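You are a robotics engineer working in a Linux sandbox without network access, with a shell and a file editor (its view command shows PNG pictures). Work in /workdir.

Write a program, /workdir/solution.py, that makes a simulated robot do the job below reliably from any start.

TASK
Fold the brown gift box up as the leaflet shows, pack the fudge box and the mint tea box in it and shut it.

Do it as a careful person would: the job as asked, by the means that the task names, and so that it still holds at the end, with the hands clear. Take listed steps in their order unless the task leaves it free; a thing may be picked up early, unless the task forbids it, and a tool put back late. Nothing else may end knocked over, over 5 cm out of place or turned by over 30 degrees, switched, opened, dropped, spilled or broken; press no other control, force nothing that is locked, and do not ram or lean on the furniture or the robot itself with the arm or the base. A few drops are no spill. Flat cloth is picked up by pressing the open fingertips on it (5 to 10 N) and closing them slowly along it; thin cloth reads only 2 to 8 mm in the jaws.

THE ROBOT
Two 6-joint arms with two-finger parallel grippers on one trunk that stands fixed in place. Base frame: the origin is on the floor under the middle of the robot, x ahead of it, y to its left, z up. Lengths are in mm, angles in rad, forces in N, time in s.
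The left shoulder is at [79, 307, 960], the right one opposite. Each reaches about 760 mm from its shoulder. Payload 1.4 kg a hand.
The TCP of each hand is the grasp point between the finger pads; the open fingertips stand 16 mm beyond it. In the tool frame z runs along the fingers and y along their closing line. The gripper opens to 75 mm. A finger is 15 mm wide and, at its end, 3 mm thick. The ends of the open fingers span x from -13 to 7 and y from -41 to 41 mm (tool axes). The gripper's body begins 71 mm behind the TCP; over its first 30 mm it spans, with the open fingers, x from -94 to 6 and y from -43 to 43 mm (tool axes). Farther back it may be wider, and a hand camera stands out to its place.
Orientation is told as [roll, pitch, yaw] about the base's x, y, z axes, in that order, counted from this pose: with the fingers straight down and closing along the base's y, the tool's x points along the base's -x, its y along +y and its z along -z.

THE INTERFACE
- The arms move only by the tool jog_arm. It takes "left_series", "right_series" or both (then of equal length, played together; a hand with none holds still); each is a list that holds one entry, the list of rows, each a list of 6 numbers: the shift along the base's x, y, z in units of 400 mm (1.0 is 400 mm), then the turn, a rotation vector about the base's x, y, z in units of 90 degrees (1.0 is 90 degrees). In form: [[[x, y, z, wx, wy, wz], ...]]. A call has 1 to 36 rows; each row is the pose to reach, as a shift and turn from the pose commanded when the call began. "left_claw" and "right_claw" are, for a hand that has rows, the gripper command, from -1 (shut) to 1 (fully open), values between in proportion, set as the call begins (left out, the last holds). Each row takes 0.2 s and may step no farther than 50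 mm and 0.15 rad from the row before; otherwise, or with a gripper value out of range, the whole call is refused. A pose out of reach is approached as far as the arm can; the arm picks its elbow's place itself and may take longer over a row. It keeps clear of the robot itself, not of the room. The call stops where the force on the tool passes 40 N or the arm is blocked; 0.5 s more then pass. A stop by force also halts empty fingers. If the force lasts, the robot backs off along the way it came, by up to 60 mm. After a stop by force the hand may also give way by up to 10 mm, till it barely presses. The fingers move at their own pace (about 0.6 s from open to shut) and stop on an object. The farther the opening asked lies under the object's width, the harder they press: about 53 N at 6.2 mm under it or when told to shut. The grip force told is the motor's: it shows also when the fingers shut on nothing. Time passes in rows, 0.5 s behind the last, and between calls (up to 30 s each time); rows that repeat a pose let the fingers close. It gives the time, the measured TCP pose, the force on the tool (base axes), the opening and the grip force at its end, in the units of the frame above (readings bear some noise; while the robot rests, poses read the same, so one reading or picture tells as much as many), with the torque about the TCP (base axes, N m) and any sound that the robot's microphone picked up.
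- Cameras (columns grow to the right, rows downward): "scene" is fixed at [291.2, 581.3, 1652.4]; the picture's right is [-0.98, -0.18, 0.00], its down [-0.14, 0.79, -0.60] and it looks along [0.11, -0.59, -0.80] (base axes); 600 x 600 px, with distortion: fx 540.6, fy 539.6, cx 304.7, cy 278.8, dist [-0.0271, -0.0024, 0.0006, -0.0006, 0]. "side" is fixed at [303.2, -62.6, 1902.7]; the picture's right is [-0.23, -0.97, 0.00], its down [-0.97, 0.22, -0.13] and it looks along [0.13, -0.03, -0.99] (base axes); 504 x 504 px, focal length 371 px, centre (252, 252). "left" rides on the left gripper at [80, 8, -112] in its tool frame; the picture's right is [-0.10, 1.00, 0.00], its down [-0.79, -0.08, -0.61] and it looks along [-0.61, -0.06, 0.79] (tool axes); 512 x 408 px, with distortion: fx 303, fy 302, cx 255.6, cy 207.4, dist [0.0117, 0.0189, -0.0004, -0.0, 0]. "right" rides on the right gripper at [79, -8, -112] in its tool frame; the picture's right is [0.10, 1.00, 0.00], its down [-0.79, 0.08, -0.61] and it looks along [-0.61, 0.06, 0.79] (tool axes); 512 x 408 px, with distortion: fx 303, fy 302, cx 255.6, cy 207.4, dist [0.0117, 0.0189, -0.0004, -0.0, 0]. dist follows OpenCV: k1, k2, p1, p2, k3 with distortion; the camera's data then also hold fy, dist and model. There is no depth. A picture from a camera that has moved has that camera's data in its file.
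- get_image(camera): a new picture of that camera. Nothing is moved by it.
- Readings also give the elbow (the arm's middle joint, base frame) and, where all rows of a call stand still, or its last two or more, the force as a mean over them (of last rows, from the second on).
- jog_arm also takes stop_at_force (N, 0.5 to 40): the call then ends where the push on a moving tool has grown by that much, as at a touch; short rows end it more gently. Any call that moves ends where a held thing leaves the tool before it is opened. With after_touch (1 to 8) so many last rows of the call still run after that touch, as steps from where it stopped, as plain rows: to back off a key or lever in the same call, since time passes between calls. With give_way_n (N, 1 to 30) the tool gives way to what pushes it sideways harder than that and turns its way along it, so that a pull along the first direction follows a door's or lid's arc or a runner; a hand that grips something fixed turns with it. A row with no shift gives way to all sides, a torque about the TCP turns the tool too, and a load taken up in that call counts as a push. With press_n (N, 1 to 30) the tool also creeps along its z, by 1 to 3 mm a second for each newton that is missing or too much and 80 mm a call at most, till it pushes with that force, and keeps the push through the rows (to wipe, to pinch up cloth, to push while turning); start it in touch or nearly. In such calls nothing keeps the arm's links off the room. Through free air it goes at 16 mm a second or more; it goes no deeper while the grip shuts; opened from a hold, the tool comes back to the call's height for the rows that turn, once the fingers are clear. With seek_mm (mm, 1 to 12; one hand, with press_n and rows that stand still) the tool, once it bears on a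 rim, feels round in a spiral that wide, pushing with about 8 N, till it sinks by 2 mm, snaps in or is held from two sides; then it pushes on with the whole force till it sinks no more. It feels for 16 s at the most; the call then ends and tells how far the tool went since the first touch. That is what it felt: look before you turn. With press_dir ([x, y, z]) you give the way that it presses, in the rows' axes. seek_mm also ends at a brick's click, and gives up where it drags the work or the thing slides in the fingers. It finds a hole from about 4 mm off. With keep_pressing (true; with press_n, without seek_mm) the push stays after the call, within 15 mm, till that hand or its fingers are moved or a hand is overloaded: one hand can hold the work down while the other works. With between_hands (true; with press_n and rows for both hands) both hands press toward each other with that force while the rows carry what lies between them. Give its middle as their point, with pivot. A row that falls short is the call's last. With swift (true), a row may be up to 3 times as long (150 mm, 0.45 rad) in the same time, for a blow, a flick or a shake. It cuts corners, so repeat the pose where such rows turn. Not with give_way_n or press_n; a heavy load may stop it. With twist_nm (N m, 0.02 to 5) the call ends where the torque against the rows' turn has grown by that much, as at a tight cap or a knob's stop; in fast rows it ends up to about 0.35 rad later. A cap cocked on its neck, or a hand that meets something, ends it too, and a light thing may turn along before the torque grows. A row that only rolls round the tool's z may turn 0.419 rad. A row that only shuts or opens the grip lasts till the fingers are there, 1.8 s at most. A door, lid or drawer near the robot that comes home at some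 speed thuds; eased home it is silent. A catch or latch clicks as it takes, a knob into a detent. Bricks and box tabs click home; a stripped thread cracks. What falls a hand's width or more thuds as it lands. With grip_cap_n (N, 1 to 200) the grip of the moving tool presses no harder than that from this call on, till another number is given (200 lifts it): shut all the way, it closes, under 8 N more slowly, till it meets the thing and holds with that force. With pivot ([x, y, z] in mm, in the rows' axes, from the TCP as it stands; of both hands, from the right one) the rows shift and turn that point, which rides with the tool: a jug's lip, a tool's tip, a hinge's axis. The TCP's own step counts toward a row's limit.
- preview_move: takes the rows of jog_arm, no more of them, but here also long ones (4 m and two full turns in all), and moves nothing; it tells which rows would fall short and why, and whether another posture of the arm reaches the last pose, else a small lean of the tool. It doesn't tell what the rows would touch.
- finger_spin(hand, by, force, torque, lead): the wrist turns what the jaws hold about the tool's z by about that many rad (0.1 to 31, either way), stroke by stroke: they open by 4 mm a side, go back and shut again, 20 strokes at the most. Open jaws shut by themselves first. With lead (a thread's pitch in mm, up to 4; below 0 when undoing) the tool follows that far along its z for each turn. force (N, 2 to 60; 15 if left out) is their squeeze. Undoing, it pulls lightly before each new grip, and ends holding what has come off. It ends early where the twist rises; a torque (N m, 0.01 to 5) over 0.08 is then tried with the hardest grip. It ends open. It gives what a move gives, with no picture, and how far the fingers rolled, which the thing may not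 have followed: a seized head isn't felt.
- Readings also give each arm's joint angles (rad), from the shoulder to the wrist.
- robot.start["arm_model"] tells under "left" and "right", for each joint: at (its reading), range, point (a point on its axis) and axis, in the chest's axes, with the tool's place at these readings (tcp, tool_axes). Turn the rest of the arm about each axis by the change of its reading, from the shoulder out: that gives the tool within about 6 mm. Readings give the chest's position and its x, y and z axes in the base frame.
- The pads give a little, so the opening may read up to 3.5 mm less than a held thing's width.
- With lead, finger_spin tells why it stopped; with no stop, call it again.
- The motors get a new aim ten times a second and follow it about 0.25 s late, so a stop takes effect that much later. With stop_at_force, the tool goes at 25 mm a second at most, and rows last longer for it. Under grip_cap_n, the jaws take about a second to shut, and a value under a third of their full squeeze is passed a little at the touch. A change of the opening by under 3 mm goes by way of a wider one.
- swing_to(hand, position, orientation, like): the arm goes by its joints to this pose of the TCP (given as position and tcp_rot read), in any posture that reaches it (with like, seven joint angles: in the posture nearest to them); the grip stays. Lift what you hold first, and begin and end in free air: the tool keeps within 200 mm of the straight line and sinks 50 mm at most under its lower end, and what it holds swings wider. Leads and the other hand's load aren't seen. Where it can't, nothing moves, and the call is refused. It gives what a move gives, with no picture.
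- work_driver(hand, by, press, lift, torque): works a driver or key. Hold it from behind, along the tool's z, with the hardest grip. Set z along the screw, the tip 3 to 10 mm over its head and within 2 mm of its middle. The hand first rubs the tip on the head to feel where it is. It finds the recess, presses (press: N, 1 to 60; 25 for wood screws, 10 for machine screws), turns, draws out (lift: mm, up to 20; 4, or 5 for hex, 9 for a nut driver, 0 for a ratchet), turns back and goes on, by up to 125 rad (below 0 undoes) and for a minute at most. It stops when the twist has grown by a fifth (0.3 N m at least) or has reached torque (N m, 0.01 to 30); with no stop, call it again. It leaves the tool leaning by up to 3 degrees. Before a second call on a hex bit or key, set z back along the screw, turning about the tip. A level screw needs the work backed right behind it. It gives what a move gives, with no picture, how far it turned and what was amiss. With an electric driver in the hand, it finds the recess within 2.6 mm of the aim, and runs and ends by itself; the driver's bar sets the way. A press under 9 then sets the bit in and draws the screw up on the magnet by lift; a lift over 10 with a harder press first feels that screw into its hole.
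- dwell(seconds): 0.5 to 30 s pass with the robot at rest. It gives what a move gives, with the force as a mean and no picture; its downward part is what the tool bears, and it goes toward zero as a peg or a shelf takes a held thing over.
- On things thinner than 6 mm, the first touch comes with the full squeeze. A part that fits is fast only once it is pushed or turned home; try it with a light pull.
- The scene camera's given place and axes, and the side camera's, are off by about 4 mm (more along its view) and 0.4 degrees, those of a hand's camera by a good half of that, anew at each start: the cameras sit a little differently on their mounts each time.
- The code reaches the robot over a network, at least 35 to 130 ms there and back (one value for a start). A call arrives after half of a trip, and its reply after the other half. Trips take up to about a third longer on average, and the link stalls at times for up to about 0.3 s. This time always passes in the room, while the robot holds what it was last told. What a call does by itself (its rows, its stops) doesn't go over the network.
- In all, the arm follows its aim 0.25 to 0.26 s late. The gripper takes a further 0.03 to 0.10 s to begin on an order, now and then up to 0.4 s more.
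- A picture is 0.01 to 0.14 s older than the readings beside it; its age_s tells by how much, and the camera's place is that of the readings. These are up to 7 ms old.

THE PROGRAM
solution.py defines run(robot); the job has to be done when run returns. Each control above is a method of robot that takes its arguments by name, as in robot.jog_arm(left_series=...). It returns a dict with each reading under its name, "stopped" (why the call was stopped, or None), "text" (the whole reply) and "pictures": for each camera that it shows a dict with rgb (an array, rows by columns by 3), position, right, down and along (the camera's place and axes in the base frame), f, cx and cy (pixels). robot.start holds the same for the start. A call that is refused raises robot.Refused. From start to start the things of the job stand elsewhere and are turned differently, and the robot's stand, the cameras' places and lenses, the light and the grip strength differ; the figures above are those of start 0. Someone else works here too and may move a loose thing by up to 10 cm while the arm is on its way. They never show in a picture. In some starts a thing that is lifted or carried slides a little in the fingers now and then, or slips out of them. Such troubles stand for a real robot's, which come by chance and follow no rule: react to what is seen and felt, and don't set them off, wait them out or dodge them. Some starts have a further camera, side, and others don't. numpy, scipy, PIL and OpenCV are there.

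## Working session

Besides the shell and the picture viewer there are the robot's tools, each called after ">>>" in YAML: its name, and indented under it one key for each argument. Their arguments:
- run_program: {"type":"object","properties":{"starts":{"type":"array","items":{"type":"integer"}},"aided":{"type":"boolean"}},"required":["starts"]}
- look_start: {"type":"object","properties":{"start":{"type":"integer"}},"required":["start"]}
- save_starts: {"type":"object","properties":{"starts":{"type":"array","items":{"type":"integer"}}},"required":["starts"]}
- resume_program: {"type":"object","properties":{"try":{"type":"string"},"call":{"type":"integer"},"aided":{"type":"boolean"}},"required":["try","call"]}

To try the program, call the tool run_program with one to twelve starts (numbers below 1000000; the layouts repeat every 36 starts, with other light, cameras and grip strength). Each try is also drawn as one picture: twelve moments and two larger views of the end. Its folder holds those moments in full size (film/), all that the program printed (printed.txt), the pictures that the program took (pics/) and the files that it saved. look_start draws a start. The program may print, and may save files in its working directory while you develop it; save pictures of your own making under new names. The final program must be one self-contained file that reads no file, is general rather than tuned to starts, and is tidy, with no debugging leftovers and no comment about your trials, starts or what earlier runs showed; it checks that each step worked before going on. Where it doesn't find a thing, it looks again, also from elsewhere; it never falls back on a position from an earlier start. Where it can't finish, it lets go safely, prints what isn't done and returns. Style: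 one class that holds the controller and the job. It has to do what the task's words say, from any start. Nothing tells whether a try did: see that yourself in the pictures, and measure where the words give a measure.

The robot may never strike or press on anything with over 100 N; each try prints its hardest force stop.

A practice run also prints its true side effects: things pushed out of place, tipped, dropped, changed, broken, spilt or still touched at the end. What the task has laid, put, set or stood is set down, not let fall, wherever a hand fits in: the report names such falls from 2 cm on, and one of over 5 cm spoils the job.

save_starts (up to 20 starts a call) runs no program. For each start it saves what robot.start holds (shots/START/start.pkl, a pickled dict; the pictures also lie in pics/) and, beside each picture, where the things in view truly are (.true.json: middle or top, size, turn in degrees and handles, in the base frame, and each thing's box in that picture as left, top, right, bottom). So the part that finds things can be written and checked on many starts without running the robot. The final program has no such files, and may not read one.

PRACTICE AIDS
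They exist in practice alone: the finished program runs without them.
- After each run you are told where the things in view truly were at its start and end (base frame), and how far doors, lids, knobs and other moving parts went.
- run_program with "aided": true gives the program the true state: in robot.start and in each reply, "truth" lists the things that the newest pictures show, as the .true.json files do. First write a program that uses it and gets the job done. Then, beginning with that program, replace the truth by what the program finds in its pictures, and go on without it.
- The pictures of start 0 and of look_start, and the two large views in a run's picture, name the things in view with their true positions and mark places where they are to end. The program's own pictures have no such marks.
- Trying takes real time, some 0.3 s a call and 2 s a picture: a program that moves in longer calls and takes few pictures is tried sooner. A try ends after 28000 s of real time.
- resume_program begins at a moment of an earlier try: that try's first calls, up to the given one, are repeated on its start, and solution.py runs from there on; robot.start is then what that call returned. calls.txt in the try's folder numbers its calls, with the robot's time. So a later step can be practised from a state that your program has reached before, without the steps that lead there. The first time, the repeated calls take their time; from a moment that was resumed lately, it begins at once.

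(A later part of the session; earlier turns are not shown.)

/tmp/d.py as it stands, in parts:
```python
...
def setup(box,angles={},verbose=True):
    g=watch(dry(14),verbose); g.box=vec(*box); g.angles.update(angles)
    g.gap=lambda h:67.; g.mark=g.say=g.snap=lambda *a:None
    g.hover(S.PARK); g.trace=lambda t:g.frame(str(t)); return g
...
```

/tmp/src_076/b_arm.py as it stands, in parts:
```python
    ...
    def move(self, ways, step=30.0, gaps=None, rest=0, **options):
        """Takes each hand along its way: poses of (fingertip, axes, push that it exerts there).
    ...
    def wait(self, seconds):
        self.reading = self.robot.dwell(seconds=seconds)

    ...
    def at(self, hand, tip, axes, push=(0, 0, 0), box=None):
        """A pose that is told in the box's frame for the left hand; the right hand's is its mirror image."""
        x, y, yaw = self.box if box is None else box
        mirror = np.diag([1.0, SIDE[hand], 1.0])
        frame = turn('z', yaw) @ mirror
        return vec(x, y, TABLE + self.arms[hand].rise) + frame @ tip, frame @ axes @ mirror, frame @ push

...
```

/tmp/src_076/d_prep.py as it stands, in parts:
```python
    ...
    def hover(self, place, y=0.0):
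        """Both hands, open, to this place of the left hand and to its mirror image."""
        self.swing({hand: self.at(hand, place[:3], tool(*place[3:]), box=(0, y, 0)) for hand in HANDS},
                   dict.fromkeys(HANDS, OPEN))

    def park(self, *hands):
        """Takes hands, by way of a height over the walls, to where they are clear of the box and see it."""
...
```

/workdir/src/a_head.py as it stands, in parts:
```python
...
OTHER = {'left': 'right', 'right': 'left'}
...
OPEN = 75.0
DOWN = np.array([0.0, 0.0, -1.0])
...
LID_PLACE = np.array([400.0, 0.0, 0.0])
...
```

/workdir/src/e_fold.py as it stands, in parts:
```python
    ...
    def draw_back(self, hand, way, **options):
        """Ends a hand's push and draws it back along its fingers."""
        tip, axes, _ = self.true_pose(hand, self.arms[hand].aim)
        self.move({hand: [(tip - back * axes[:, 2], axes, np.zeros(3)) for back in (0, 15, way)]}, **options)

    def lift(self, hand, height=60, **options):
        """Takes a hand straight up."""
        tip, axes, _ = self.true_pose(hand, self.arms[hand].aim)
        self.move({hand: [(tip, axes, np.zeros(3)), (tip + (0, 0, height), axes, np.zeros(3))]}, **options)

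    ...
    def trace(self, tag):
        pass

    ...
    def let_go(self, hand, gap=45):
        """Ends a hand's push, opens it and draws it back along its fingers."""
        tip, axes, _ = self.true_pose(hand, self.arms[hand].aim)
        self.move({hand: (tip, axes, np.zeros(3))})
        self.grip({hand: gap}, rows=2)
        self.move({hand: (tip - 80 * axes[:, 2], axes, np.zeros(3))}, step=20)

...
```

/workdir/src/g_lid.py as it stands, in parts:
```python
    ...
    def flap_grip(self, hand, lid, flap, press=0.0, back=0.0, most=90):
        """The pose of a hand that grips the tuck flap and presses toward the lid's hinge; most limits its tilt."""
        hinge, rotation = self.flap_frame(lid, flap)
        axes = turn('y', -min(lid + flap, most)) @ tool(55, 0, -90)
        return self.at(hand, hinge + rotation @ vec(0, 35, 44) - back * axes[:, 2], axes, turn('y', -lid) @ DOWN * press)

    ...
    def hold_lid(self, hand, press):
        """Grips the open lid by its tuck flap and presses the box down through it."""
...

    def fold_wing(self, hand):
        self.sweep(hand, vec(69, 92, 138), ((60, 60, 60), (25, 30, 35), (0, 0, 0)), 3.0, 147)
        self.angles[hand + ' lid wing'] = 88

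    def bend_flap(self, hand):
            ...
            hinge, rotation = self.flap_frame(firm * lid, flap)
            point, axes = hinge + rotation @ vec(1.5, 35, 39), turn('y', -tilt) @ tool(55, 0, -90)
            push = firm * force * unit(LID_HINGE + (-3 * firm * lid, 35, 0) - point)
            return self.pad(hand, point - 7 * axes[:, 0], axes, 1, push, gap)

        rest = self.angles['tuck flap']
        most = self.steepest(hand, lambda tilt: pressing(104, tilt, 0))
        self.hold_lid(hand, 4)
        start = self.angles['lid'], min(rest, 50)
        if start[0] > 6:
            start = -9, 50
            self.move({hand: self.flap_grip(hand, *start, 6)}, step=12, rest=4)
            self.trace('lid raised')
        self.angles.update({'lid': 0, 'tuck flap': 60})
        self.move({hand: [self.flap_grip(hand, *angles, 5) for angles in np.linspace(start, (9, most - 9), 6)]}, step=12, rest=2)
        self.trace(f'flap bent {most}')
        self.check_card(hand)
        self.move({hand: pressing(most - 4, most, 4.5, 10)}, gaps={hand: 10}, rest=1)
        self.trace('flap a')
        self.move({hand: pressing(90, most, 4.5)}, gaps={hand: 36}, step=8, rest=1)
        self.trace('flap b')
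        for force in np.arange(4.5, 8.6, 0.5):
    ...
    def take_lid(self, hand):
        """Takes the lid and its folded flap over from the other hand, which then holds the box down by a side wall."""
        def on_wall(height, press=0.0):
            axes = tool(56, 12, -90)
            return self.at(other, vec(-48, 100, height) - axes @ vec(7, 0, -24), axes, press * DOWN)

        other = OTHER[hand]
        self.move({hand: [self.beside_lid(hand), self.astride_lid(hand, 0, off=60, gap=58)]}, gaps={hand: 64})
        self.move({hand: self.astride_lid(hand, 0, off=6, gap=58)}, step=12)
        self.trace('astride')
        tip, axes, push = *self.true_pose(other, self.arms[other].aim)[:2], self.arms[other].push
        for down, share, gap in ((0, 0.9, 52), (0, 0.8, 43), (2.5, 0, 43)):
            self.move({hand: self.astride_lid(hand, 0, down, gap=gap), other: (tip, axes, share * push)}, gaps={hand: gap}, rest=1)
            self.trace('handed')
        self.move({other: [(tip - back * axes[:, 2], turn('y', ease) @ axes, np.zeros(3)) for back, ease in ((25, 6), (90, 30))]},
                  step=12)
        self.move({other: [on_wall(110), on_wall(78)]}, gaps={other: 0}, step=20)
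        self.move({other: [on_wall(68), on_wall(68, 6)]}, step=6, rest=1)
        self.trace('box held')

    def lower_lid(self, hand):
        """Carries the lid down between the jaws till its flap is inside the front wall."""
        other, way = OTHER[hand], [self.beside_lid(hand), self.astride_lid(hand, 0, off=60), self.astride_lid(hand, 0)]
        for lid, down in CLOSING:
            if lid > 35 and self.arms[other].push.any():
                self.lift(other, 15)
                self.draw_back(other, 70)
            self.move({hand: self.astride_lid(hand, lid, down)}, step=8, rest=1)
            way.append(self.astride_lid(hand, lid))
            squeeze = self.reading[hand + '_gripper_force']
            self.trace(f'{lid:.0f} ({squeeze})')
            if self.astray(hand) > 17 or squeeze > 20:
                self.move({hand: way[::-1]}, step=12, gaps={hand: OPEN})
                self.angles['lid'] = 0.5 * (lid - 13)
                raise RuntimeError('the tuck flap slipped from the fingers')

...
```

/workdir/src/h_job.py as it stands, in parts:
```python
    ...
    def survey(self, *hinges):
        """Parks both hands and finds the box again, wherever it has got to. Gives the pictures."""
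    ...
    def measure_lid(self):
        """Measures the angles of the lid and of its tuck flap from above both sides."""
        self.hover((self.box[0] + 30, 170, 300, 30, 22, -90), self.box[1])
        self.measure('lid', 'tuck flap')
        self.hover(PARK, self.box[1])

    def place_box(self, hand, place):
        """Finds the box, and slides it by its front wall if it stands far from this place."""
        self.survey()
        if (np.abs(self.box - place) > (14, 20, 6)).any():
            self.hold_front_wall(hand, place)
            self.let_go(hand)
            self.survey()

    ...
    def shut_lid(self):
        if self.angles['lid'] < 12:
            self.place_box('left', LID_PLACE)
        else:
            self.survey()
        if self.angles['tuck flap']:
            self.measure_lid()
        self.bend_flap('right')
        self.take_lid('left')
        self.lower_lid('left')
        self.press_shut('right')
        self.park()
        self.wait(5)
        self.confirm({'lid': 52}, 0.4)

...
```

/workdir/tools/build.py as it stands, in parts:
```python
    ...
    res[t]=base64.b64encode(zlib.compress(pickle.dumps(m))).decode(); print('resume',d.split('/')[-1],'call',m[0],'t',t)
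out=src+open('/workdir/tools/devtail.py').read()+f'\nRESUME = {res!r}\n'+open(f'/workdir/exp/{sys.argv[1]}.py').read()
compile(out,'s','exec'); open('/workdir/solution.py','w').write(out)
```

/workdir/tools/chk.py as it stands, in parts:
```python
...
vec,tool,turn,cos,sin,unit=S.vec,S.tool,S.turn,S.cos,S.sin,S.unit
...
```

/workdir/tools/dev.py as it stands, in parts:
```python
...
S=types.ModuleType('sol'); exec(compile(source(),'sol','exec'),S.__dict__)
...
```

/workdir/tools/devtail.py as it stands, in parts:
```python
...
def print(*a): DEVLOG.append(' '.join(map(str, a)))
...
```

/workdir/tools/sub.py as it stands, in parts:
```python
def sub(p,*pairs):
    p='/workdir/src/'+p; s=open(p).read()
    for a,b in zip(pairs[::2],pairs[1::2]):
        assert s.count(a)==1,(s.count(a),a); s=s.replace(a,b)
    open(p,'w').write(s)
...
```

```bash
cd /workdir && cat > /tmp/e4.py <<'E'
import sys; sys.path.insert(0,'/workdir/tools')
from sub import *
sub('g_lid.py','''        start = self.angles['lid'], min(rest, 50)
        if start[0] > 6:
            start = -9, 50
            self.move({hand: self.flap_grip(hand, *start, 6)}, step=12, rest=4)
            self.trace('lid raised')
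''','''        start = self.angles['lid'], rest
''','''        def on_wall(height, press=0.0):
            axes = tool(56, 12, -90)
            return self.at(other, vec(-48, 100, height) - axes @ vec(7, 0, -24), axes, press * DOWN)

''','','''        self.move({other: [on_wall(110), on_wall(78)]}, gaps={other: 0}, step=20)
        self.move({other: [on_wall(68), on_wall(68, 6)]}, step=6, rest=1)
        self.trace('box held')
''','''        self.hold_side_wall(other, 6)
''','''    def fold_wing(self, hand):''','''    def hold_side_wall(self, hand, force):
        """Holds the box down with shut fingers on a side wall's front end."""
        def pose(height, press=0.0):
            axes = tool(56, 12, -90)
            return self.at(hand, vec(-48, 100, height) - axes @ vec(7, 0, -24), axes, press * DOWN)

        self.move({hand: [pose(110), pose(78)]}, gaps={hand: 0}, step=20)
        self.move({hand: [pose(68), pose(68, force)]}, step=6, rest=1)
        self.trace('box held')

    def raise_lid(self, hand):
        """Bends a lid that leans forward far back, so that it comes to rest upright."""
        other, lid, flap = OTHER[hand], self.angles['lid'], self.angles['tuck flap']
        self.move({other: self.at(other, (-70, 190, 130), tool(56, 12, -90))}, gaps={other: 0})
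        self.hold_side_wall(other, 9)
        self.hold_lid(hand, 2)
        self.move({hand: [self.flap_grip(hand, angle, flap, 3, most=72) for angle in np.linspace(lid, -10 - lid, 5)]}, step=12)
        self.trace('lid raised')
        self.wait(3)
        self.move({hand: self.flap_grip(hand, 0, flap)}, step=12)
        self.angles['lid'] = 0
        self.let_go(hand, OPEN)
        self.trace('lid free')
        self.leave_wall(other)

    def leave_wall(self, hand):
        self.lift(hand, 15)
        self.draw_back(hand, 70)

    def fold_wing(self, hand):''','''                self.lift(other, 15)
                self.draw_back(other, 70)
''','''                self.leave_wall(other)
''')
sub('h_job.py','''        if self.angles['lid'] < 12:
            self.place_box('left', LID_PLACE)
        else:
            self.survey()
        if self.angles['tuck flap']:
            self.measure_lid()
''','''        for _ in range(3 if self.angles['tuck flap'] else 0):
            self.measure_lid()
            if self.angles['lid'] < 7:
                break
            self.raise_lid('right')
        self.place_box('left', LID_PLACE)
''','''        self.hover((self.box[0] + 30, 170''','''        self.survey('lid')
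        self.hover((self.box[0] + 30, 170''')
E
python3 /tmp/e4.py; cat > /tmp/l7.py <<'E'
import sys; sys.path.insert(0,'/tmp')
from d import *
import chk
A={'front wall':88,'back wall':88}
for h in S.HANDS: A.update({h+' outer wall':90,h+' wall top':80,h+' inner wall':100,h+' front ear':90,h+' back ear':90,h+' lid wing':87})
for box,lid,flap in (((400,0,0),10,60),((418,17,-11),25,58),((435,-20,6),35,58),((380,0,0),40,60),((400,0,0),50,60)):
    print(box,lid,flap); g=setup(box,{**A,'lid':lid,'tuck flap':flap}); g.wait=lambda s:0; g.check_card=lambda h:0
    try: g.raise_lid('right'); g.park()
    except Exception as e: import traceback; print(traceback.format_exc()[-300:])
E
python3 /tmp/l7.py | grep -v "^call 1 hover" | cut -c1-150
```

```text
(400, 0, 0) 10 60
call 4 hold_side_wall<raise_lid : l.f+/Lwato, l.f+/Linwa, l.f-/Lwato, l.f-/Linwa, l.f+/Lfrea, l.f+/Louwa, l.f-/Lfrea, l.f-/Louwa
call 7 grip<hold_lid : r.f+/tufl, r.f-/tufl
call 8 hold_lid<raise_lid : r.f+/tufl, r.f-/tufl
call 9 raise_lid : r.f+/tufl, r.f-/tufl
call 10 raise_lid : r.f+/tufl
call 11 let_go<raise_lid : r.f+/tufl, r.f-/tufl
call 14 lift<leave_wall : l.f+/Lfrea, l.f+/Louwa, l.f+/Lwato, l.f+/Linwa, l.f-/Lfrea, l.f-/Louwa, l.f-/Lwato, l.f-/Linwa
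(418, 17, -11) 25 58
call 3 hold_side_wall<raise_lid : l.f+/tufl
call 4 hold_side_wall<raise_lid : l.f+/Lwato, l.f+/Linwa, l.f-/Lwato, l.f-/Linwa, l.f+/Lfrea, l.f+/Louwa, l.f-/Lfrea, l.f-/Louwa
call 5 hold_lid<raise_lid : joint 5 r3
call 6 hold_lid<raise_lid : joint 8 r3
call 7 grip<hold_lid : r.f+/tufl, r.f-/tufl
call 8 hold_lid<raise_lid : r.f+/tufl, r.f-/tufl
call 9 raise_lid : r.f+/tufl, r.f-/tufl
call 11 let_go<raise_lid : r.f+/tufl, r.f-/tufl
call 14 lift<leave_wall : l.f+/Lfrea, l.f+/Louwa, l.f+/Lwato, l.f+/Linwa, l.f-/Lfrea, l.f-/Louwa, l.f-/Lwato, l.f-/Linwa
(435, -20, 6) 35 58
call 3 hold_side_wall<raise_lid : l.f+/tufl, l.f-/tufl
call 4 hold_side_wall<raise_lid : l.f+/tufl, l.f+/Lwato, l.f+/Linwa, l.f-/tufl, l.f-/Lwato, l.f-/Linwa, l.f+/Lfrea, l.f+/Louwa, l.f-/Lfrea, l.f-/Louwa
call 5 hold_lid<raise_lid : joint 5 r3
call 6 hold_lid<raise_lid : joint 7 r3
call 7 grip<hold_lid : r.f+/tufl, r.f-/tufl
call 8 hold_lid<raise_lid : r.f+/tufl, r.f-/tufl
call 9 raise_lid : r.f+/tufl, r.f-/tufl
call 11 let_go<raise_lid : r.f+/tufl, r.f-/tufl
call 14 lift<leave_wall : l.f+/Lfrea, l.f+/Louwa, l.f+/Lwato, l.f+/Linwa, l.f-/Lfrea, l.f-/Louwa, l.f-/Lwato, l.f-/Linwa
(380, 0, 0) 40 60
call 3 hold_side_wall<raise_lid : l.f+/tufl, l.f+/Lliwi, l.f-/tufl
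call 4 hold_side_wall<raise_lid : l.f+/tufl, l.f+/Lwato, l.f+/Linwa, l.f+/Lliwi, l.f-/tufl, l.f-/Lwato, l.f-/Linwa, l.f+/Lfrea, l.f+/Louwa, l.f-/Lfrea
call 7 grip<hold_lid : r.f+/tufl, r.f-/tufl
call 8 hold_lid<raise_lid : r.f+/tufl, r.f-/tufl
Traceback (most recent call last):
  File "/tmp/l7.py", line 8, in <module>
    try: g.raise_lid('right'); g.park()
         ~~~~~~~~~~~^^^^^^^^^
  File "sol", line 1366, in raise_lid
  File "sol", line 251, in move
RuntimeError: the right arm cannot reach [323. -35. 894.]

(400, 0, 0) 50 60
call 3 hold_side_wall<raise_lid : l.f+/tufl, l.f+/Lliwi, l.f-/tufl, l.f-/Lliwi
call 4 hold_side_wall<raise_lid : l.f+/tufl, l.f+/Lwato, l.f+/Linwa, l.f+/Lliwi, l.f-/tufl, l.f-/Lwato, l.f-/Linwa, l.f+/Lfrea, l.f+/Louwa, l.f-/Lfrea
call 5 hold_lid<raise_lid : joint 7 r3
call 6 hold_lid<raise_lid : joint 8 r3
call 7 grip<hold_lid : r.f+/tufl
call 8 hold_lid<raise_lid : r.f+/tufl
Traceback (most recent call last):
  File "/tmp/l7.py", line 8, in <module>
    try: g.raise_lid('right'); g.park()
         ~~~~~~~~~~~^^^^^^^^^
  File "sol", line 1366, in raise_lid
  File "sol", line 251, in move
RuntimeError: the right arm cannot reach [330. -35. 872.]
```

```bash
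cd /workdir && ls -la src exp tools && wc -l src/*.py && cat src/g_lid.py
```

```text
exp:
total 172
drwxr-xr-x  2 agent agent 4096 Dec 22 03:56 .
drwxr-xr-x 10 agent agent 4096 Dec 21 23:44 ..
-rw-r--r--  1 agent agent   37 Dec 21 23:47 all.py
-rw-r--r--  1 agent agent  431 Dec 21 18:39 c1.py
-rw-r--r--  1 agent agent 1281 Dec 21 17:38 e1.py
-rw-r--r--  1 agent agent  731 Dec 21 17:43 e2.py
-rw-r--r--  1 agent agent 1011 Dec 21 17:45 e3.py
-rw-r--r--  1 agent agent 1151 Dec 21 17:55 e4.py
-rw-r--r--  1 agent agent 1495 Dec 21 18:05 e5.py
-rw-r--r--  1 agent agent  443 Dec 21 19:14 f1.py
-rw-r--r--  1 agent agent  225 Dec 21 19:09 f2.py
-rw-r--r--  1 agent agent  103 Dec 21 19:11 f3.py
-rw-r--r--  1 agent agent 1496 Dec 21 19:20 f4.py
-rw-r--r--  1 agent agent 1284 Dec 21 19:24 f5.py
-rw-r--r--  1 agent agent  543 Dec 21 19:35 g1.py
-rw-r--r--  1 agent agent 1333 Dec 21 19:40 g2.py
-rw-r--r--  1 agent agent  558 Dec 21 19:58 g3.py
-rw-r--r--  1 agent agent  466 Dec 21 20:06 g4.py
-rw-r--r--  1 agent agent 1061 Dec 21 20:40 h1.py
-rw-r--r--  1 agent agent 1068 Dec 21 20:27 h2.py
-rw-r--r--  1 agent agent  781 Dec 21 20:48 h3.py
-rw-r--r--  1 agent agent  829 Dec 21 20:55 h4.py
-rw-r--r--  1 agent agent  785 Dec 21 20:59 h5.py
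-rw-r--r--  1 agent agent  518 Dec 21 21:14 i1.py
-rw-r--r--  1 agent agent  433 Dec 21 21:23 i2.py
-rw-r--r--  1 agent agent  173 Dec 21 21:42 i3.py
-rw-r--r--  1 agent agent  576 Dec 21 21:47 j1.py
-rw-r--r--  1 agent agent  228 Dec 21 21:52 j2.py
-rw-r--r--  1 agent agent  665 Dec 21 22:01 k1.py
-rw-r--r--  1 agent agent  441 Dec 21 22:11 l1.py
-rw-r--r--  1 agent agent  229 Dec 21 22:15 l2.py
-rw-r--r--  1 agent agent  260 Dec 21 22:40 l3.py
-rw-r--r--  1 agent agent  241 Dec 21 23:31 l4.py
-rw-r--r--  1 agent agent 6740 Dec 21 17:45 lib0.py
-rw-r--r--  1 agent agent 9122 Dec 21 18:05 lib1.py
-rw-r--r--  1 agent agent  196 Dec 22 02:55 lid.py
-rw-r--r--  1 agent agent  552 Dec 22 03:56 lidr.py
-rw-r--r--  1 agent agent   43 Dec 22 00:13 on.py
-rw-r--r--  1 agent agent 1610 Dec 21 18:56 p1.py
-rw-r--r--  1 agent agent  123 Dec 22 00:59 t.py

src:
total 116
drwxr-xr-x  2 agent agent  4096 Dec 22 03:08 .
drwxr-xr-x 10 agent agent  4096 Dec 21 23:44 ..
-rw-r--r--  1 agent agent  7373 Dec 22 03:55 a_head.py
-rw-r--r--  1 agent agent 11566 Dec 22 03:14 b_arm.py
-rw-r--r--  1 agent agent 24630 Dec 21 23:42 c_eye.py
-rw-r--r--  1 agent agent  2305 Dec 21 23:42 d_prep.py
-rw-r--r--  1 agent agent 18377 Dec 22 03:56 e_fold.py
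-rw-r--r--  1 agent agent  9434 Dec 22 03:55 f_pack.py
-rw-r--r--  1 agent agent  8410 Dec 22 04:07 g_lid.py
-rw-r--r--  1 agent agent 10676 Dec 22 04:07 h_job.py

tools:
total 156
drwxr-xr-x  2 agent agent  4096 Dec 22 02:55 .
drwxr-xr-x 10 agent agent  4096 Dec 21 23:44 ..
-rw-r--r--  1 agent agent  1376 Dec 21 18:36 apex.py
-rw-r--r--  1 agent agent   752 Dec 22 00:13 build.py
-rw-r--r--  1 agent agent  9913 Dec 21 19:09 chk.py
-rw-r--r--  1 agent agent  1555 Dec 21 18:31 col.py
-rw-r--r--  1 agent agent   770 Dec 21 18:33 col2.py
-rw-r--r--  1 agent agent  1486 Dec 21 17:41 common.py
-rw-r--r--  1 agent agent  3363 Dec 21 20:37 dev.py
-rw-r--r--  1 agent agent  5651 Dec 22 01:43 devtail.py
-rw-r--r--  1 agent agent  4315 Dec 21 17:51 fitflat.py
-rw-r--r--  1 agent agent  1993 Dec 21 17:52 hid.py
-rw-r--r--  1 agent agent  1559 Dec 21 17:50 jid.py
-rwxr-xr-x  1 agent agent    62 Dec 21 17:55 last.sh
-rw-r--r--  1 agent agent 11244 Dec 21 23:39 lay.pkl
-rw-r--r--  1 agent agent  1559 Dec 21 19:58 layouts.pkl
-rwxr-xr-x  1 agent agent   215 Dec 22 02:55 log.sh
-rw-r--r--  1 agent agent  1649 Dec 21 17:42 model.py
-rw-r--r--  1 agent agent   609 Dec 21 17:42 ov.py
-rwxr-xr-x  1 agent agent   165 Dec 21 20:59 p.sh
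-rw-r--r--  1 agent agent  1650 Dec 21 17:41 rect.py
-rw-r--r--  1 agent agent  1014 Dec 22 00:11 seg.py
-rw-r--r--  1 agent agent   976 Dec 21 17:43 sheet.py
-rw-r--r--  1 agent agent  1413 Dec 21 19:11 show.py
-rw-r--r--  1 agent agent   812 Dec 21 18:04 stiff.py
-rw-r--r--  1 agent agent   344 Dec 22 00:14 sub.py
-rw-r--r--  1 agent agent   654 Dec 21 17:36 summ.py
-rw-r--r--  1 agent agent   448 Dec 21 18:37 t1.py
-rw-r--r--  1 agent agent   573 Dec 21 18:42 t2.py
-rw-r--r--  1 agent agent   426 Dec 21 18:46 t3.py
-rw-r--r--  1 agent agent   768 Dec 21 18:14 tops.py
-rw-r--r--  1 agent agent   687 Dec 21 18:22 tops2.py
-rw-r--r--  1 agent agent   904 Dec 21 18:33 wr.py
  161 src/a_head.py
  197 src/b_arm.py
  406 src/c_eye.py
   46 src/d_prep.py
  337 src/e_fold.py
  170 src/f_pack.py
  151 src/g_lid.py
  243 src/h_job.py
 1711 total

    # ------------------------------------------------------------------ the lid

    @staticmethod
    def flap_frame(lid, flap):
        """Where the tuck flap's hinge is and how the flap is turned; lid is the lid's tilt from upright."""
        return LID_HINGE + turn('y', -lid) @ vec(0, 0, 124.3), turn('y', -lid - flap)

    def flap_grip(self, hand, lid, flap, press=0.0, back=0.0, most=90):
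        """The pose of a hand that grips the tuck flap and presses toward the lid's hinge; most limits its tilt."""
        hinge, rotation = self.flap_frame(lid, flap)
        axes = turn('y', -min(lid + flap, most)) @ tool(55, 0, -90)
        return self.at(hand, hinge + rotation @ vec(0, 35, 44) - back * axes[:, 2], axes, turn('y', -lid) @ DOWN * press)

    def beside_lid(self, hand):
        return self.at(hand, (20, 190, 240), tool(45, 20, -90))

    def steepest(self, hand, pose):
        """The largest tilt, less a margin, at which a hand reaches pose(tilt)."""
        return next((tilt - 2 for tilt in range(88, 30, -2) if self.posture(hand, *pose(tilt)[:2]) is not None), 30)

    def hold_lid(self, hand, press):
        """Grips the open lid by its tuck flap and presses the box down through it."""
        angles = self.angles['lid'] - 2, self.angles['tuck flap']
        most = self.steepest(hand, lambda tilt: self.flap_grip(hand, *angles, 0, 75, tilt + 4))
        self.move({hand: [self.beside_lid(hand), self.flap_grip(hand, *angles, 0, 75, most)]}, gaps={hand: OPEN})
        self.move({hand: self.flap_grip(hand, *angles, 0, 0, most)}, step=15)
        self.grip({hand: 0}, rows=4)
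        self.check_card(hand)
        self.move({hand: self.flap_grip(hand, *angles, press, 0, most)})
        self.trace('lid held')

    def hold_side_wall(self, hand, force):
        """Holds the box down with shut fingers on a side wall's front end."""
        def pose(height, press=0.0):
            axes = tool(56, 12, -90)
            return self.at(hand, vec(-48, 100, height) - axes @ vec(7, 0, -24), axes, press * DOWN)

        self.move({hand: [pose(110), pose(78)]}, gaps={hand: 0}, step=20)
        self.move({hand: [pose(68), pose(68, force)]}, step=6, rest=1)
        self.trace('box held')

    def raise_lid(self, hand):
        """Bends a lid that leans forward far back, so that it comes to rest upright."""
        other, lid, flap = OTHER[hand], self.angles['lid'], self.angles['tuck flap']
        self.move({other: self.at(other, (-70, 190, 130), tool(56, 12, -90))}, gaps={other: 0})
        self.hold_side_wall(other, 9)
        self.hold_lid(hand, 2)
        self.move({hand: [self.flap_grip(hand, angle, flap, 3, most=72) for angle in np.linspace(lid, -10 - lid, 5)]}, step=12)
        self.trace('lid raised')
        self.wait(3)
        self.move({hand: self.flap_grip(hand, 0, flap)}, step=12)
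        self.angles['lid'] = 0
        self.let_go(hand, OPEN)
        self.trace('lid free')
        self.leave_wall(other)

    def leave_wall(self, hand):
        self.lift(hand, 15)
        self.draw_back(hand, 70)

    def fold_wing(self, hand):
        self.sweep(hand, vec(69, 92, 138), ((60, 60, 60), (25, 30, 35), (0, 0, 0)), 3.0, 147)
        self.angles[hand + ' lid wing'] = 88

    def bend_flap(self, hand):
        """Bends the tuck flap in the grip as far as the wrist goes, presses it on with the upper finger and stays there."""
        def pressing(flap, tilt, force, gap=36, lid=8):
            firm = np.clip((flap - rest) / (0.67 * rest + 13), 0.2, 1)  # a crease that was bent before is softer
            hinge, rotation = self.flap_frame(firm * lid, flap)
            point, axes = hinge + rotation @ vec(1.5, 35, 39), turn('y', -tilt) @ tool(55, 0, -90)
            push = firm * force * unit(LID_HINGE + (-3 * firm * lid, 35, 0) - point)
            return self.pad(hand, point - 7 * axes[:, 0], axes, 1, push, gap)

        rest = self.angles['tuck flap']
        most = self.steepest(hand, lambda tilt: pressing(104, tilt, 0))
        self.hold_lid(hand, 4)
        start = self.angles['lid'], rest
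        self.angles.update({'lid': 0, 'tuck flap': 60})
        self.move({hand: [self.flap_grip(hand, *angles, 5) for angles in np.linspace(start, (9, most - 9), 6)]}, step=12, rest=2)
        self.trace(f'flap bent {most}')
        self.check_card(hand)
        self.move({hand: pressing(most - 4, most, 4.5, 10)}, gaps={hand: 10}, rest=1)
        self.trace('flap a')
        self.move({hand: pressing(90, most, 4.5)}, gaps={hand: 36}, step=8, rest=1)
        self.trace('flap b')
        for force in np.arange(4.5, 8.6, 0.5):
            self.move({hand: pressing(102, most, force)}, step=5, rest=1)
            self.trace(f'flap {force:.1f}')
            if self.miss(hand)[2] < 3:
                break
        if self.astray(hand) > 20:
            raise RuntimeError('the tuck flap does not bend')
        self.move({hand: pressing(104, most, 0.8 * force, lid=-1)}, step=6, rest=1)
        self.trace('upright')

    def astride_lid(self, hand, lid, down=0.0, off=0.0, gap=43):
        """The pose of a hand that has the lid and its folded flap between its jaws and pushes toward the lid's hinge."""
        hinge, rotation = self.flap_frame(lid, 115)
        point = hinge + rotation @ vec(1.5, 22, 43)
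        axes = turn('y', np.interp(lid, (0, 30), (12, 21)) - lid) @ tool(np.interp(lid, (0, 50), (48, 40)) + off / 6, 0, -90)
        push = turn('y', -lid) @ vec(np.interp(lid, (0, 12), (0, -2.4)), 0, -down) * (down > 0)
        return self.pad(hand, point - 6 * axes[:, 0] - off * axes[:, 2], axes, -1, push, gap)

    def take_lid(self, hand):
        """Takes the lid and its folded flap over from the other hand, which then holds the box down by a side wall."""
        other = OTHER[hand]
        self.move({hand: [self.beside_lid(hand), self.astride_lid(hand, 0, off=60, gap=58)]}, gaps={hand: 64})
        self.move({hand: self.astride_lid(hand, 0, off=6, gap=58)}, step=12)
        self.trace('astride')
        tip, axes, push = *self.true_pose(other, self.arms[other].aim)[:2], self.arms[other].push
        for down, share, gap in ((0, 0.9, 52), (0, 0.8, 43), (2.5, 0, 43)):
            self.move({hand: self.astride_lid(hand, 0, down, gap=gap), other: (tip, axes, share * push)}, gaps={hand: gap}, rest=1)
            self.trace('handed')
        self.move({other: [(tip - back * axes[:, 2], turn('y', ease) @ axes, np.zeros(3)) for back, ease in ((25, 6), (90, 30))]},
                  step=12)
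        self.hold_side_wall(other, 6)

    def lower_lid(self, hand):
        """Carries the lid down between the jaws till its flap is inside the front wall."""
        other, way = OTHER[hand], [self.beside_lid(hand), self.astride_lid(hand, 0, off=60), self.astride_lid(hand, 0)]
        for lid, down in CLOSING:
            if lid > 35 and self.arms[other].push.any():
                self.leave_wall(other)
            self.move({hand: self.astride_lid(hand, lid, down)}, step=8, rest=1)
            way.append(self.astride_lid(hand, lid))
            squeeze = self.reading[hand + '_gripper_force']
            self.trace(f'{lid:.0f} ({squeeze})')
            if self.astray(hand) > 17 or squeeze > 20:
                self.move({hand: way[::-1]}, step=12, gaps={hand: OPEN})
                self.angles['lid'] = 0.5 * (lid - 13)
                raise RuntimeError('the tuck flap slipped from the fingers')

    def press_shut(self, hand):
        """Takes the nearly shut lid over from the other hand and presses it home."""
        def on_lid(lid, force=0.0, off=0.0):
            fold = turn('y', -lid)
            return self.touch(hand, LID_HINGE + fold @ vec(1.5 + off, 55, 100), tool(46, -5, -90), -fold[:, 0], force * DOWN)

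        other = OTHER[hand]
        self.move({hand: [self.at(hand, (-15, 170, 180), tool(46, -5, -90)), on_lid(62, off=25), on_lid(62)]}, gaps={hand: 0})
        self.move({hand: [on_lid(68, 1), on_lid(75, 3.5)]}, step=6, rest=1)
        self.trace('taken')
        self.draw_back(other, 40, step=10, gaps={other: 49})
        self.draw_back(other, 35, step=15, gaps={other: OPEN})
        self.trace('let go')
        self.move({hand: [on_lid(82, 4.5), on_lid(90, 6), on_lid(91, 9)]}, step=5, rest=2)
        self.trace('shut')
        self.wait(6)
        self.move({hand: [on_lid(90), on_lid(90, off=50)]}, step=8, rest=1)
        self.angles.update({'lid': 90, 'tuck flap': 90})
```

```bash
cd /workdir && cat src/h_job.py && cat tools/build.py && cat exp/all.py exp/lidr.py && cat /tmp/l7.py
```

```text
    # ------------------------------------------------------------------ the steps of the job

    def survey(self, *hinges):
        """Parks both hands and finds the box again, wherever it has got to. Gives the pictures."""
        self.park()
        self.renew_command()
        box, angles = self.box, dict(self.angles)
        for place, wide in ((None, False), (None, True), (SURVEY[0], True), (SURVEY[1], True)):
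            if place:
                self.hover(place)
            self.box, self.angles, views = box, dict(angles), self.look_at_table()
            if self.measure(*hinges, views=views, wide=wide) > 0.25:
                return views
        self.box, self.angles = box, angles
        raise RuntimeError('the gift box is not to be seen')

    def confirm(self, undone, least=-0.45):
        """Checks that these hinges are folded, and no longer at the angles named."""
        views = self.survey()
        failed = {name: angle for name, angle in undone.items() if self.shows(views, name, angle) < least}
        if failed:
            self.angles.update(failed)
            raise RuntimeError(f'not folded: {", ".join(failed)}')

    def measure_lid(self):
        """Measures the angles of the lid and of its tuck flap from above both sides."""
        self.survey('lid')
        self.hover((self.box[0] + 30, 170, 300, 30, 22, -90), self.box[1])
        self.measure('lid', 'tuck flap')
        self.hover(PARK, self.box[1])

    def place_box(self, hand, place):
        """Finds the box, and slides it by its front wall if it stands far from this place."""
        self.survey()
        if (np.abs(self.box - place) > (14, 20, 6)).any():
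            self.hold_front_wall(hand, place)
            self.let_go(hand)
            self.survey()

    def plan_slide(self):
        """The poses by which the blank gets past the leaflet to where both hands reach its front and back walls."""
        def clash(box):
            return (self.footprint(self.panels(box), 0) & leaflet).sum()

        def cost(way):
            return sum(np.linalg.norm(b - a) + sum(map(clash, np.linspace(a, b, 7)[1:]))
                       for a, b in zip([self.box] + way, way))

        leaflet = self.footprint(self.leaflet_faces()[:1], 15)
        goal = min(FIRST_PLACES, key=clash)
        ways = [[goal]]
        if abs(goal[2] - self.box[2]) > 50:
            ways += [[vec(x, y, self.box[2]), vec(x, y, goal[2]), goal] for x in (290, 320) for y in range(20, 201, 45)]
        way = min(ways, key=cost)
        return [pose for a, b in zip([self.box] + way, way) for pose in np.linspace(a, b, int(abs(b[2] - a[2]) / 45) + 2)[1:]]

    def free_spot(self, hand, name, area):
        """The place nearest to a small box that is outside this area, on the table and easy to reach."""
        def cost(spot):
            outline = self.footprint([self.item_corners(name, spot)[[0, 2, 6, 4]]], 12)
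            room = min(15, *(self.room(hand, self.grasp_pose(hand, spot, 30, back)) for back in (0, 70)))
            return 5 * (outline & area).sum() - 20 * room + np.linalg.norm(spot[:2] - self.items[name][:2]) / 5

        area = area | ~self.footprint([self.rectangle(*self.table)], 0)
        return min((vec(x, SIDE[hand] * y, 0) for x in (380, 420, 460, 500) for y in range(305, 506, 20)), key=cost)

    def make_room(self, way, views):
        """Lays the small boxes aside if the blank or the hands will pass where they lie."""
        poses = [pose for a, b in zip([self.box] + way, way) for pose in np.linspace(a, b, 5)]
        area = self.footprint([self.rectangle(*low) for low in LOW_WAYS]
                              + [panel for pose in poses for panel in self.panels(pose)], 12)
        for hand, name in zip(HANDS, ITEMS):
            for _ in range(4):
                self.find_item(name, views)
                if not (self.footprint([self.item_corners(name, self.items[name])[[0, 2, 6, 4]]], 0) & area).any():
                    break
                spot = self.free_spot(hand, name, area)
                if np.linalg.norm(spot[:2] - self.items[name][:2]) < 15:
                    break
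                self.store(hand, name, spot)
                views = self.survey()

    def lay_blank(self):
        for _ in range(4):
            views = self.survey()
            way = self.plan_slide()
            self.make_room(way, views)
            if (np.abs(self.box - way[-1]) < (12, 20, 5)).all():
                return
            self.drag(way[0])
            for pose in way[1:]:
                self.survey()
                self.drag(pose)
        raise RuntimeError('the blank did not get to its place')

    def stand_front_wall(self):
        self.angles['floor'] = 0
        self.lay_blank()
        if self.angles['front wall'] < 15:
            self.move({'left': self.at('left', (-95, -65, 80), tool(18, 0, -90))})
            self.pinch_up('left', (-64, -65), (-128.7, -65), tool(18, 0, -90))
            self.angles['front wall'] = 20
        if self.angles['back wall'] < 10:
            self.pinch_up('left', (64, 121), (125, 121), tool(0, 0, -90))
            self.angles['back wall'] = 15
        self.fold_front_wall()
        self.confirm({'front wall': 10})

    def stand_back_wall(self):
        self.angles['floor'] = ROCKED
        self.survey()
        self.fold_back_wall()
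        self.confirm({'back wall': 30})

    def start_side(self, hand):
        """Bends an inner wall up a little, so that a finger gets under it later."""
        self.place_box(OTHER[hand], LID_PLACE)
        self.move({hand: self.at(hand, (0, 205, 90), tool(0, 25, 0))})
        self.pinch_up(hand, (0, 175), (0, 238), tool(0, 25, 0), 48)
        self.angles[hand + ' inner wall'] = 20

    def fold_ears(self, hand):
        self.survey()
        self.hold_front_wall(OTHER[hand], SIDES_PLACE)
        for wall in ('back', 'front'):
            if self.angles[f'{hand} {wall} ear'] < 45:
                self.fold_ear(hand, wall)
        self.angles['back wall'] = 70
        self.let_go(OTHER[hand])
        self.confirm({f'{hand} {wall} ear': 0 for wall in ('back', 'front')})

    def stand_side(self, hand):
        self.survey()
        self.hold_front_wall(OTHER[hand], SIDES_PLACE)
        self.clicks = 0
        self.raise_side(hand)
        self.let_go(OTHER[hand])
        self.confirm({hand + ' outer wall': 10})

    def lock_side(self, hand):
        """Rolls a side wall over its ears and clicks it home. For the first side the back wall is held upright."""
        other = OTHER[hand]
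        if self.angles[other + ' inner wall'] < 90:
            self.place_box(other, SIDES_PLACE)
            self.hold_back_ear(other)
        else:
            self.survey()
            self.hold_front_wall(other, SIDES_PLACE + (5, 0, 0))
        self.roll_side(hand)
        self.let_go(other, 35)
        self.park(other)
        self.press_home(hand)

    def pack_item(self, hand, name):
        for _ in range(4):
            self.find_item(name, self.survey())
            grasp = self.choose_grasp(hand, self.items[name], (30,))
            if grasp:
                break
            self.store(hand, name, self.free_spot(hand, name, self.footprint(self.panels(), 120)))
        else:
            raise RuntimeError(f'the {name} cannot be gripped')
        self.pack(hand, name, *grasp)
        corners = self.look_inside(hand, name)
        if corners is None or corners[:, 0].min() < -58:
            raise RuntimeError(f'the {name} does not lie in its place')

    def turn_wing(self, hand):
        self.place_box(OTHER[hand], LID_PLACE)
        self.hold_lid(OTHER[hand], 11)
        self.fold_wing(hand)
        self.park(hand)
        self.let_go(OTHER[hand])
        self.confirm({hand + ' lid wing': 0})

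    def shut_lid(self):
        for _ in range(3 if self.angles['tuck flap'] else 0):
            self.measure_lid()
            if self.angles['lid'] < 7:
                break
            self.raise_lid('right')
        self.place_box('left', LID_PLACE)
        self.bend_flap('right')
        self.take_lid('left')
        self.lower_lid('left')
        self.press_shut('right')
        self.park()
        self.wait(5)
        self.confirm({'lid': 52}, 0.4)

    # ------------------------------------------------------------------ the job

    def steps(self):
        return [
            ('find the gift box', self.calibrate),
            ('lay the blank in reach', self.lay_blank),
            ('fold up the front wall', self.stand_front_wall),
            ('fold up the back wall', self.stand_back_wall),
            *((f'lift the {hand} side', self.start_side, hand) for hand in HANDS),
            *((f'fold in the {hand} ears', self.fold_ears, hand) for hand in HANDS),
            ('fold up the right side', self.stand_side, 'right'),
            ('lock the right side', self.lock_side, 'right'),
            ('fold up the left side', self.stand_side, 'left'),
            ('lock the left side', self.lock_side, 'left'),
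            *((f'pack the {name}', self.pack_item, hand, name) for hand, name in zip(HANDS, ITEMS)),
            *((f'fold in the {hand} lid wing', self.turn_wing, hand) for hand in HANDS),
            ('tuck the flap in and shut the lid', self.shut_lid),
        ]

    def withdraw(self):
        """Lets go with both hands and parks them, whatever they were doing."""
        load, self.load = self.load, None
        if load:
            with suppress(RuntimeError):
                self.put_back(*load)
        for hand in sorted(HANDS, key=lambda hand: -self.arms[hand].push[2]):
            self.arms[hand].bears = np.zeros(3)
            if self.place_of(hand)[1] < 290 or self.place_of(hand)[2] < 150:
                with suppress(RuntimeError):
                    self.let_go(hand, min(self.gap(hand) + 35, OPEN))
                with suppress(RuntimeError):
                    self.park(hand)
        with suppress(RuntimeError):
            self.hover(PARK, self.box[1])
        self.renew_command()

    def attempt(self, what, step, *arguments):
        """Tries a step up to five times. Gives whether it worked."""
        for _ in range(5):
            try:
                step(*arguments)
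                return True
            except (RuntimeError, self.robot.Refused) as trouble:
                print(f'Trouble in the step "{what}": {trouble}.')
                self.withdraw()
        return False

    def run(self):
        steps = self.steps()
        while steps and self.attempt(*steps[0]):
            steps.pop(0)
        print('Not done: ' + ', '.join(step[0] for step in steps) + '.' if steps else 'The gift box is packed and shut.')
"""build.py EXPERIMENT [RUN_DIR_PREFIX MARK]... -> solution.py (dev)"""
import sys,glob,pickle,zlib,base64,os
src=''.join(open(f).read() for f in sorted(glob.glob('/workdir/src/[a-y]_*.py')))
res={}
for run,mark in zip(sys.argv[2::2],sys.argv[3::2]):
    d=f'/workdir/runs/{run}'
    if not os.path.isdir(d): d=sorted(glob.glob(d+'*'))[0]
    m=pickle.load(open(d+'/log.pkl','rb'))['marks'][mark]
    t=pickle.loads(m[1])['reading']['time_s']
    res[t]=base64.b64encode(zlib.compress(pickle.dumps(m))).decode(); print('resume',d.split('/')[-1],'call',m[0],'t',t)
out=src+open('/workdir/tools/devtail.py').read()+f'\nRESUME = {res!r}\n'+open(f'/workdir/exp/{sys.argv[1]}.py').read()
compile(out,'s','exec'); open('/workdir/solution.py','w').write(out)
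def experiment(g):
    g.run_from(0)
def experiment(g):
    global MAX_FAILS
    MAX_FAILS = 4
    Dev.only = 'lid|tuck|back wall'; Dev.fine = 0
    g.angles.update({'lid': 0, 'tuck flap': 0}); g.items = dict.fromkeys(ITEMS)
    todo = ['12 (', '54 (']; flag = []
    def trace(s, tag):
        s.say(tag, [h for h in HANDS if s.place_of(h)[1] < 290] or HANDS)
        if todo and str(tag).startswith(todo[0]): todo.pop(0); flag.append(1)
    Dev.trace = trace
    Dev.astray = lambda s, h: 99 if flag and flag.pop() else GiftBoxPacker.astray(s, h)
    g.let_go('left')
    g.run_from(16)
import sys; sys.path.insert(0,'/tmp')
from d import *
import chk
A={'front wall':88,'back wall':88}
for h in S.HANDS: A.update({h+' outer wall':90,h+' wall top':80,h+' inner wall':100,h+' front ear':90,h+' back ear':90,h+' lid wing':87})
for box,lid,flap in (((400,0,0),10,60),((418,17,-11),25,58),((435,-20,6),35,58),((380,0,0),40,60),((400,0,0),50,60)):
    print(box,lid,flap); g=setup(box,{**A,'lid':lid,'tuck flap':flap}); g.wait=lambda s:0; g.check_card=lambda h:0
    try: g.raise_lid('right'); g.park()
    except Exception as e: import traceback; print(traceback.format_exc()[-300:])
```

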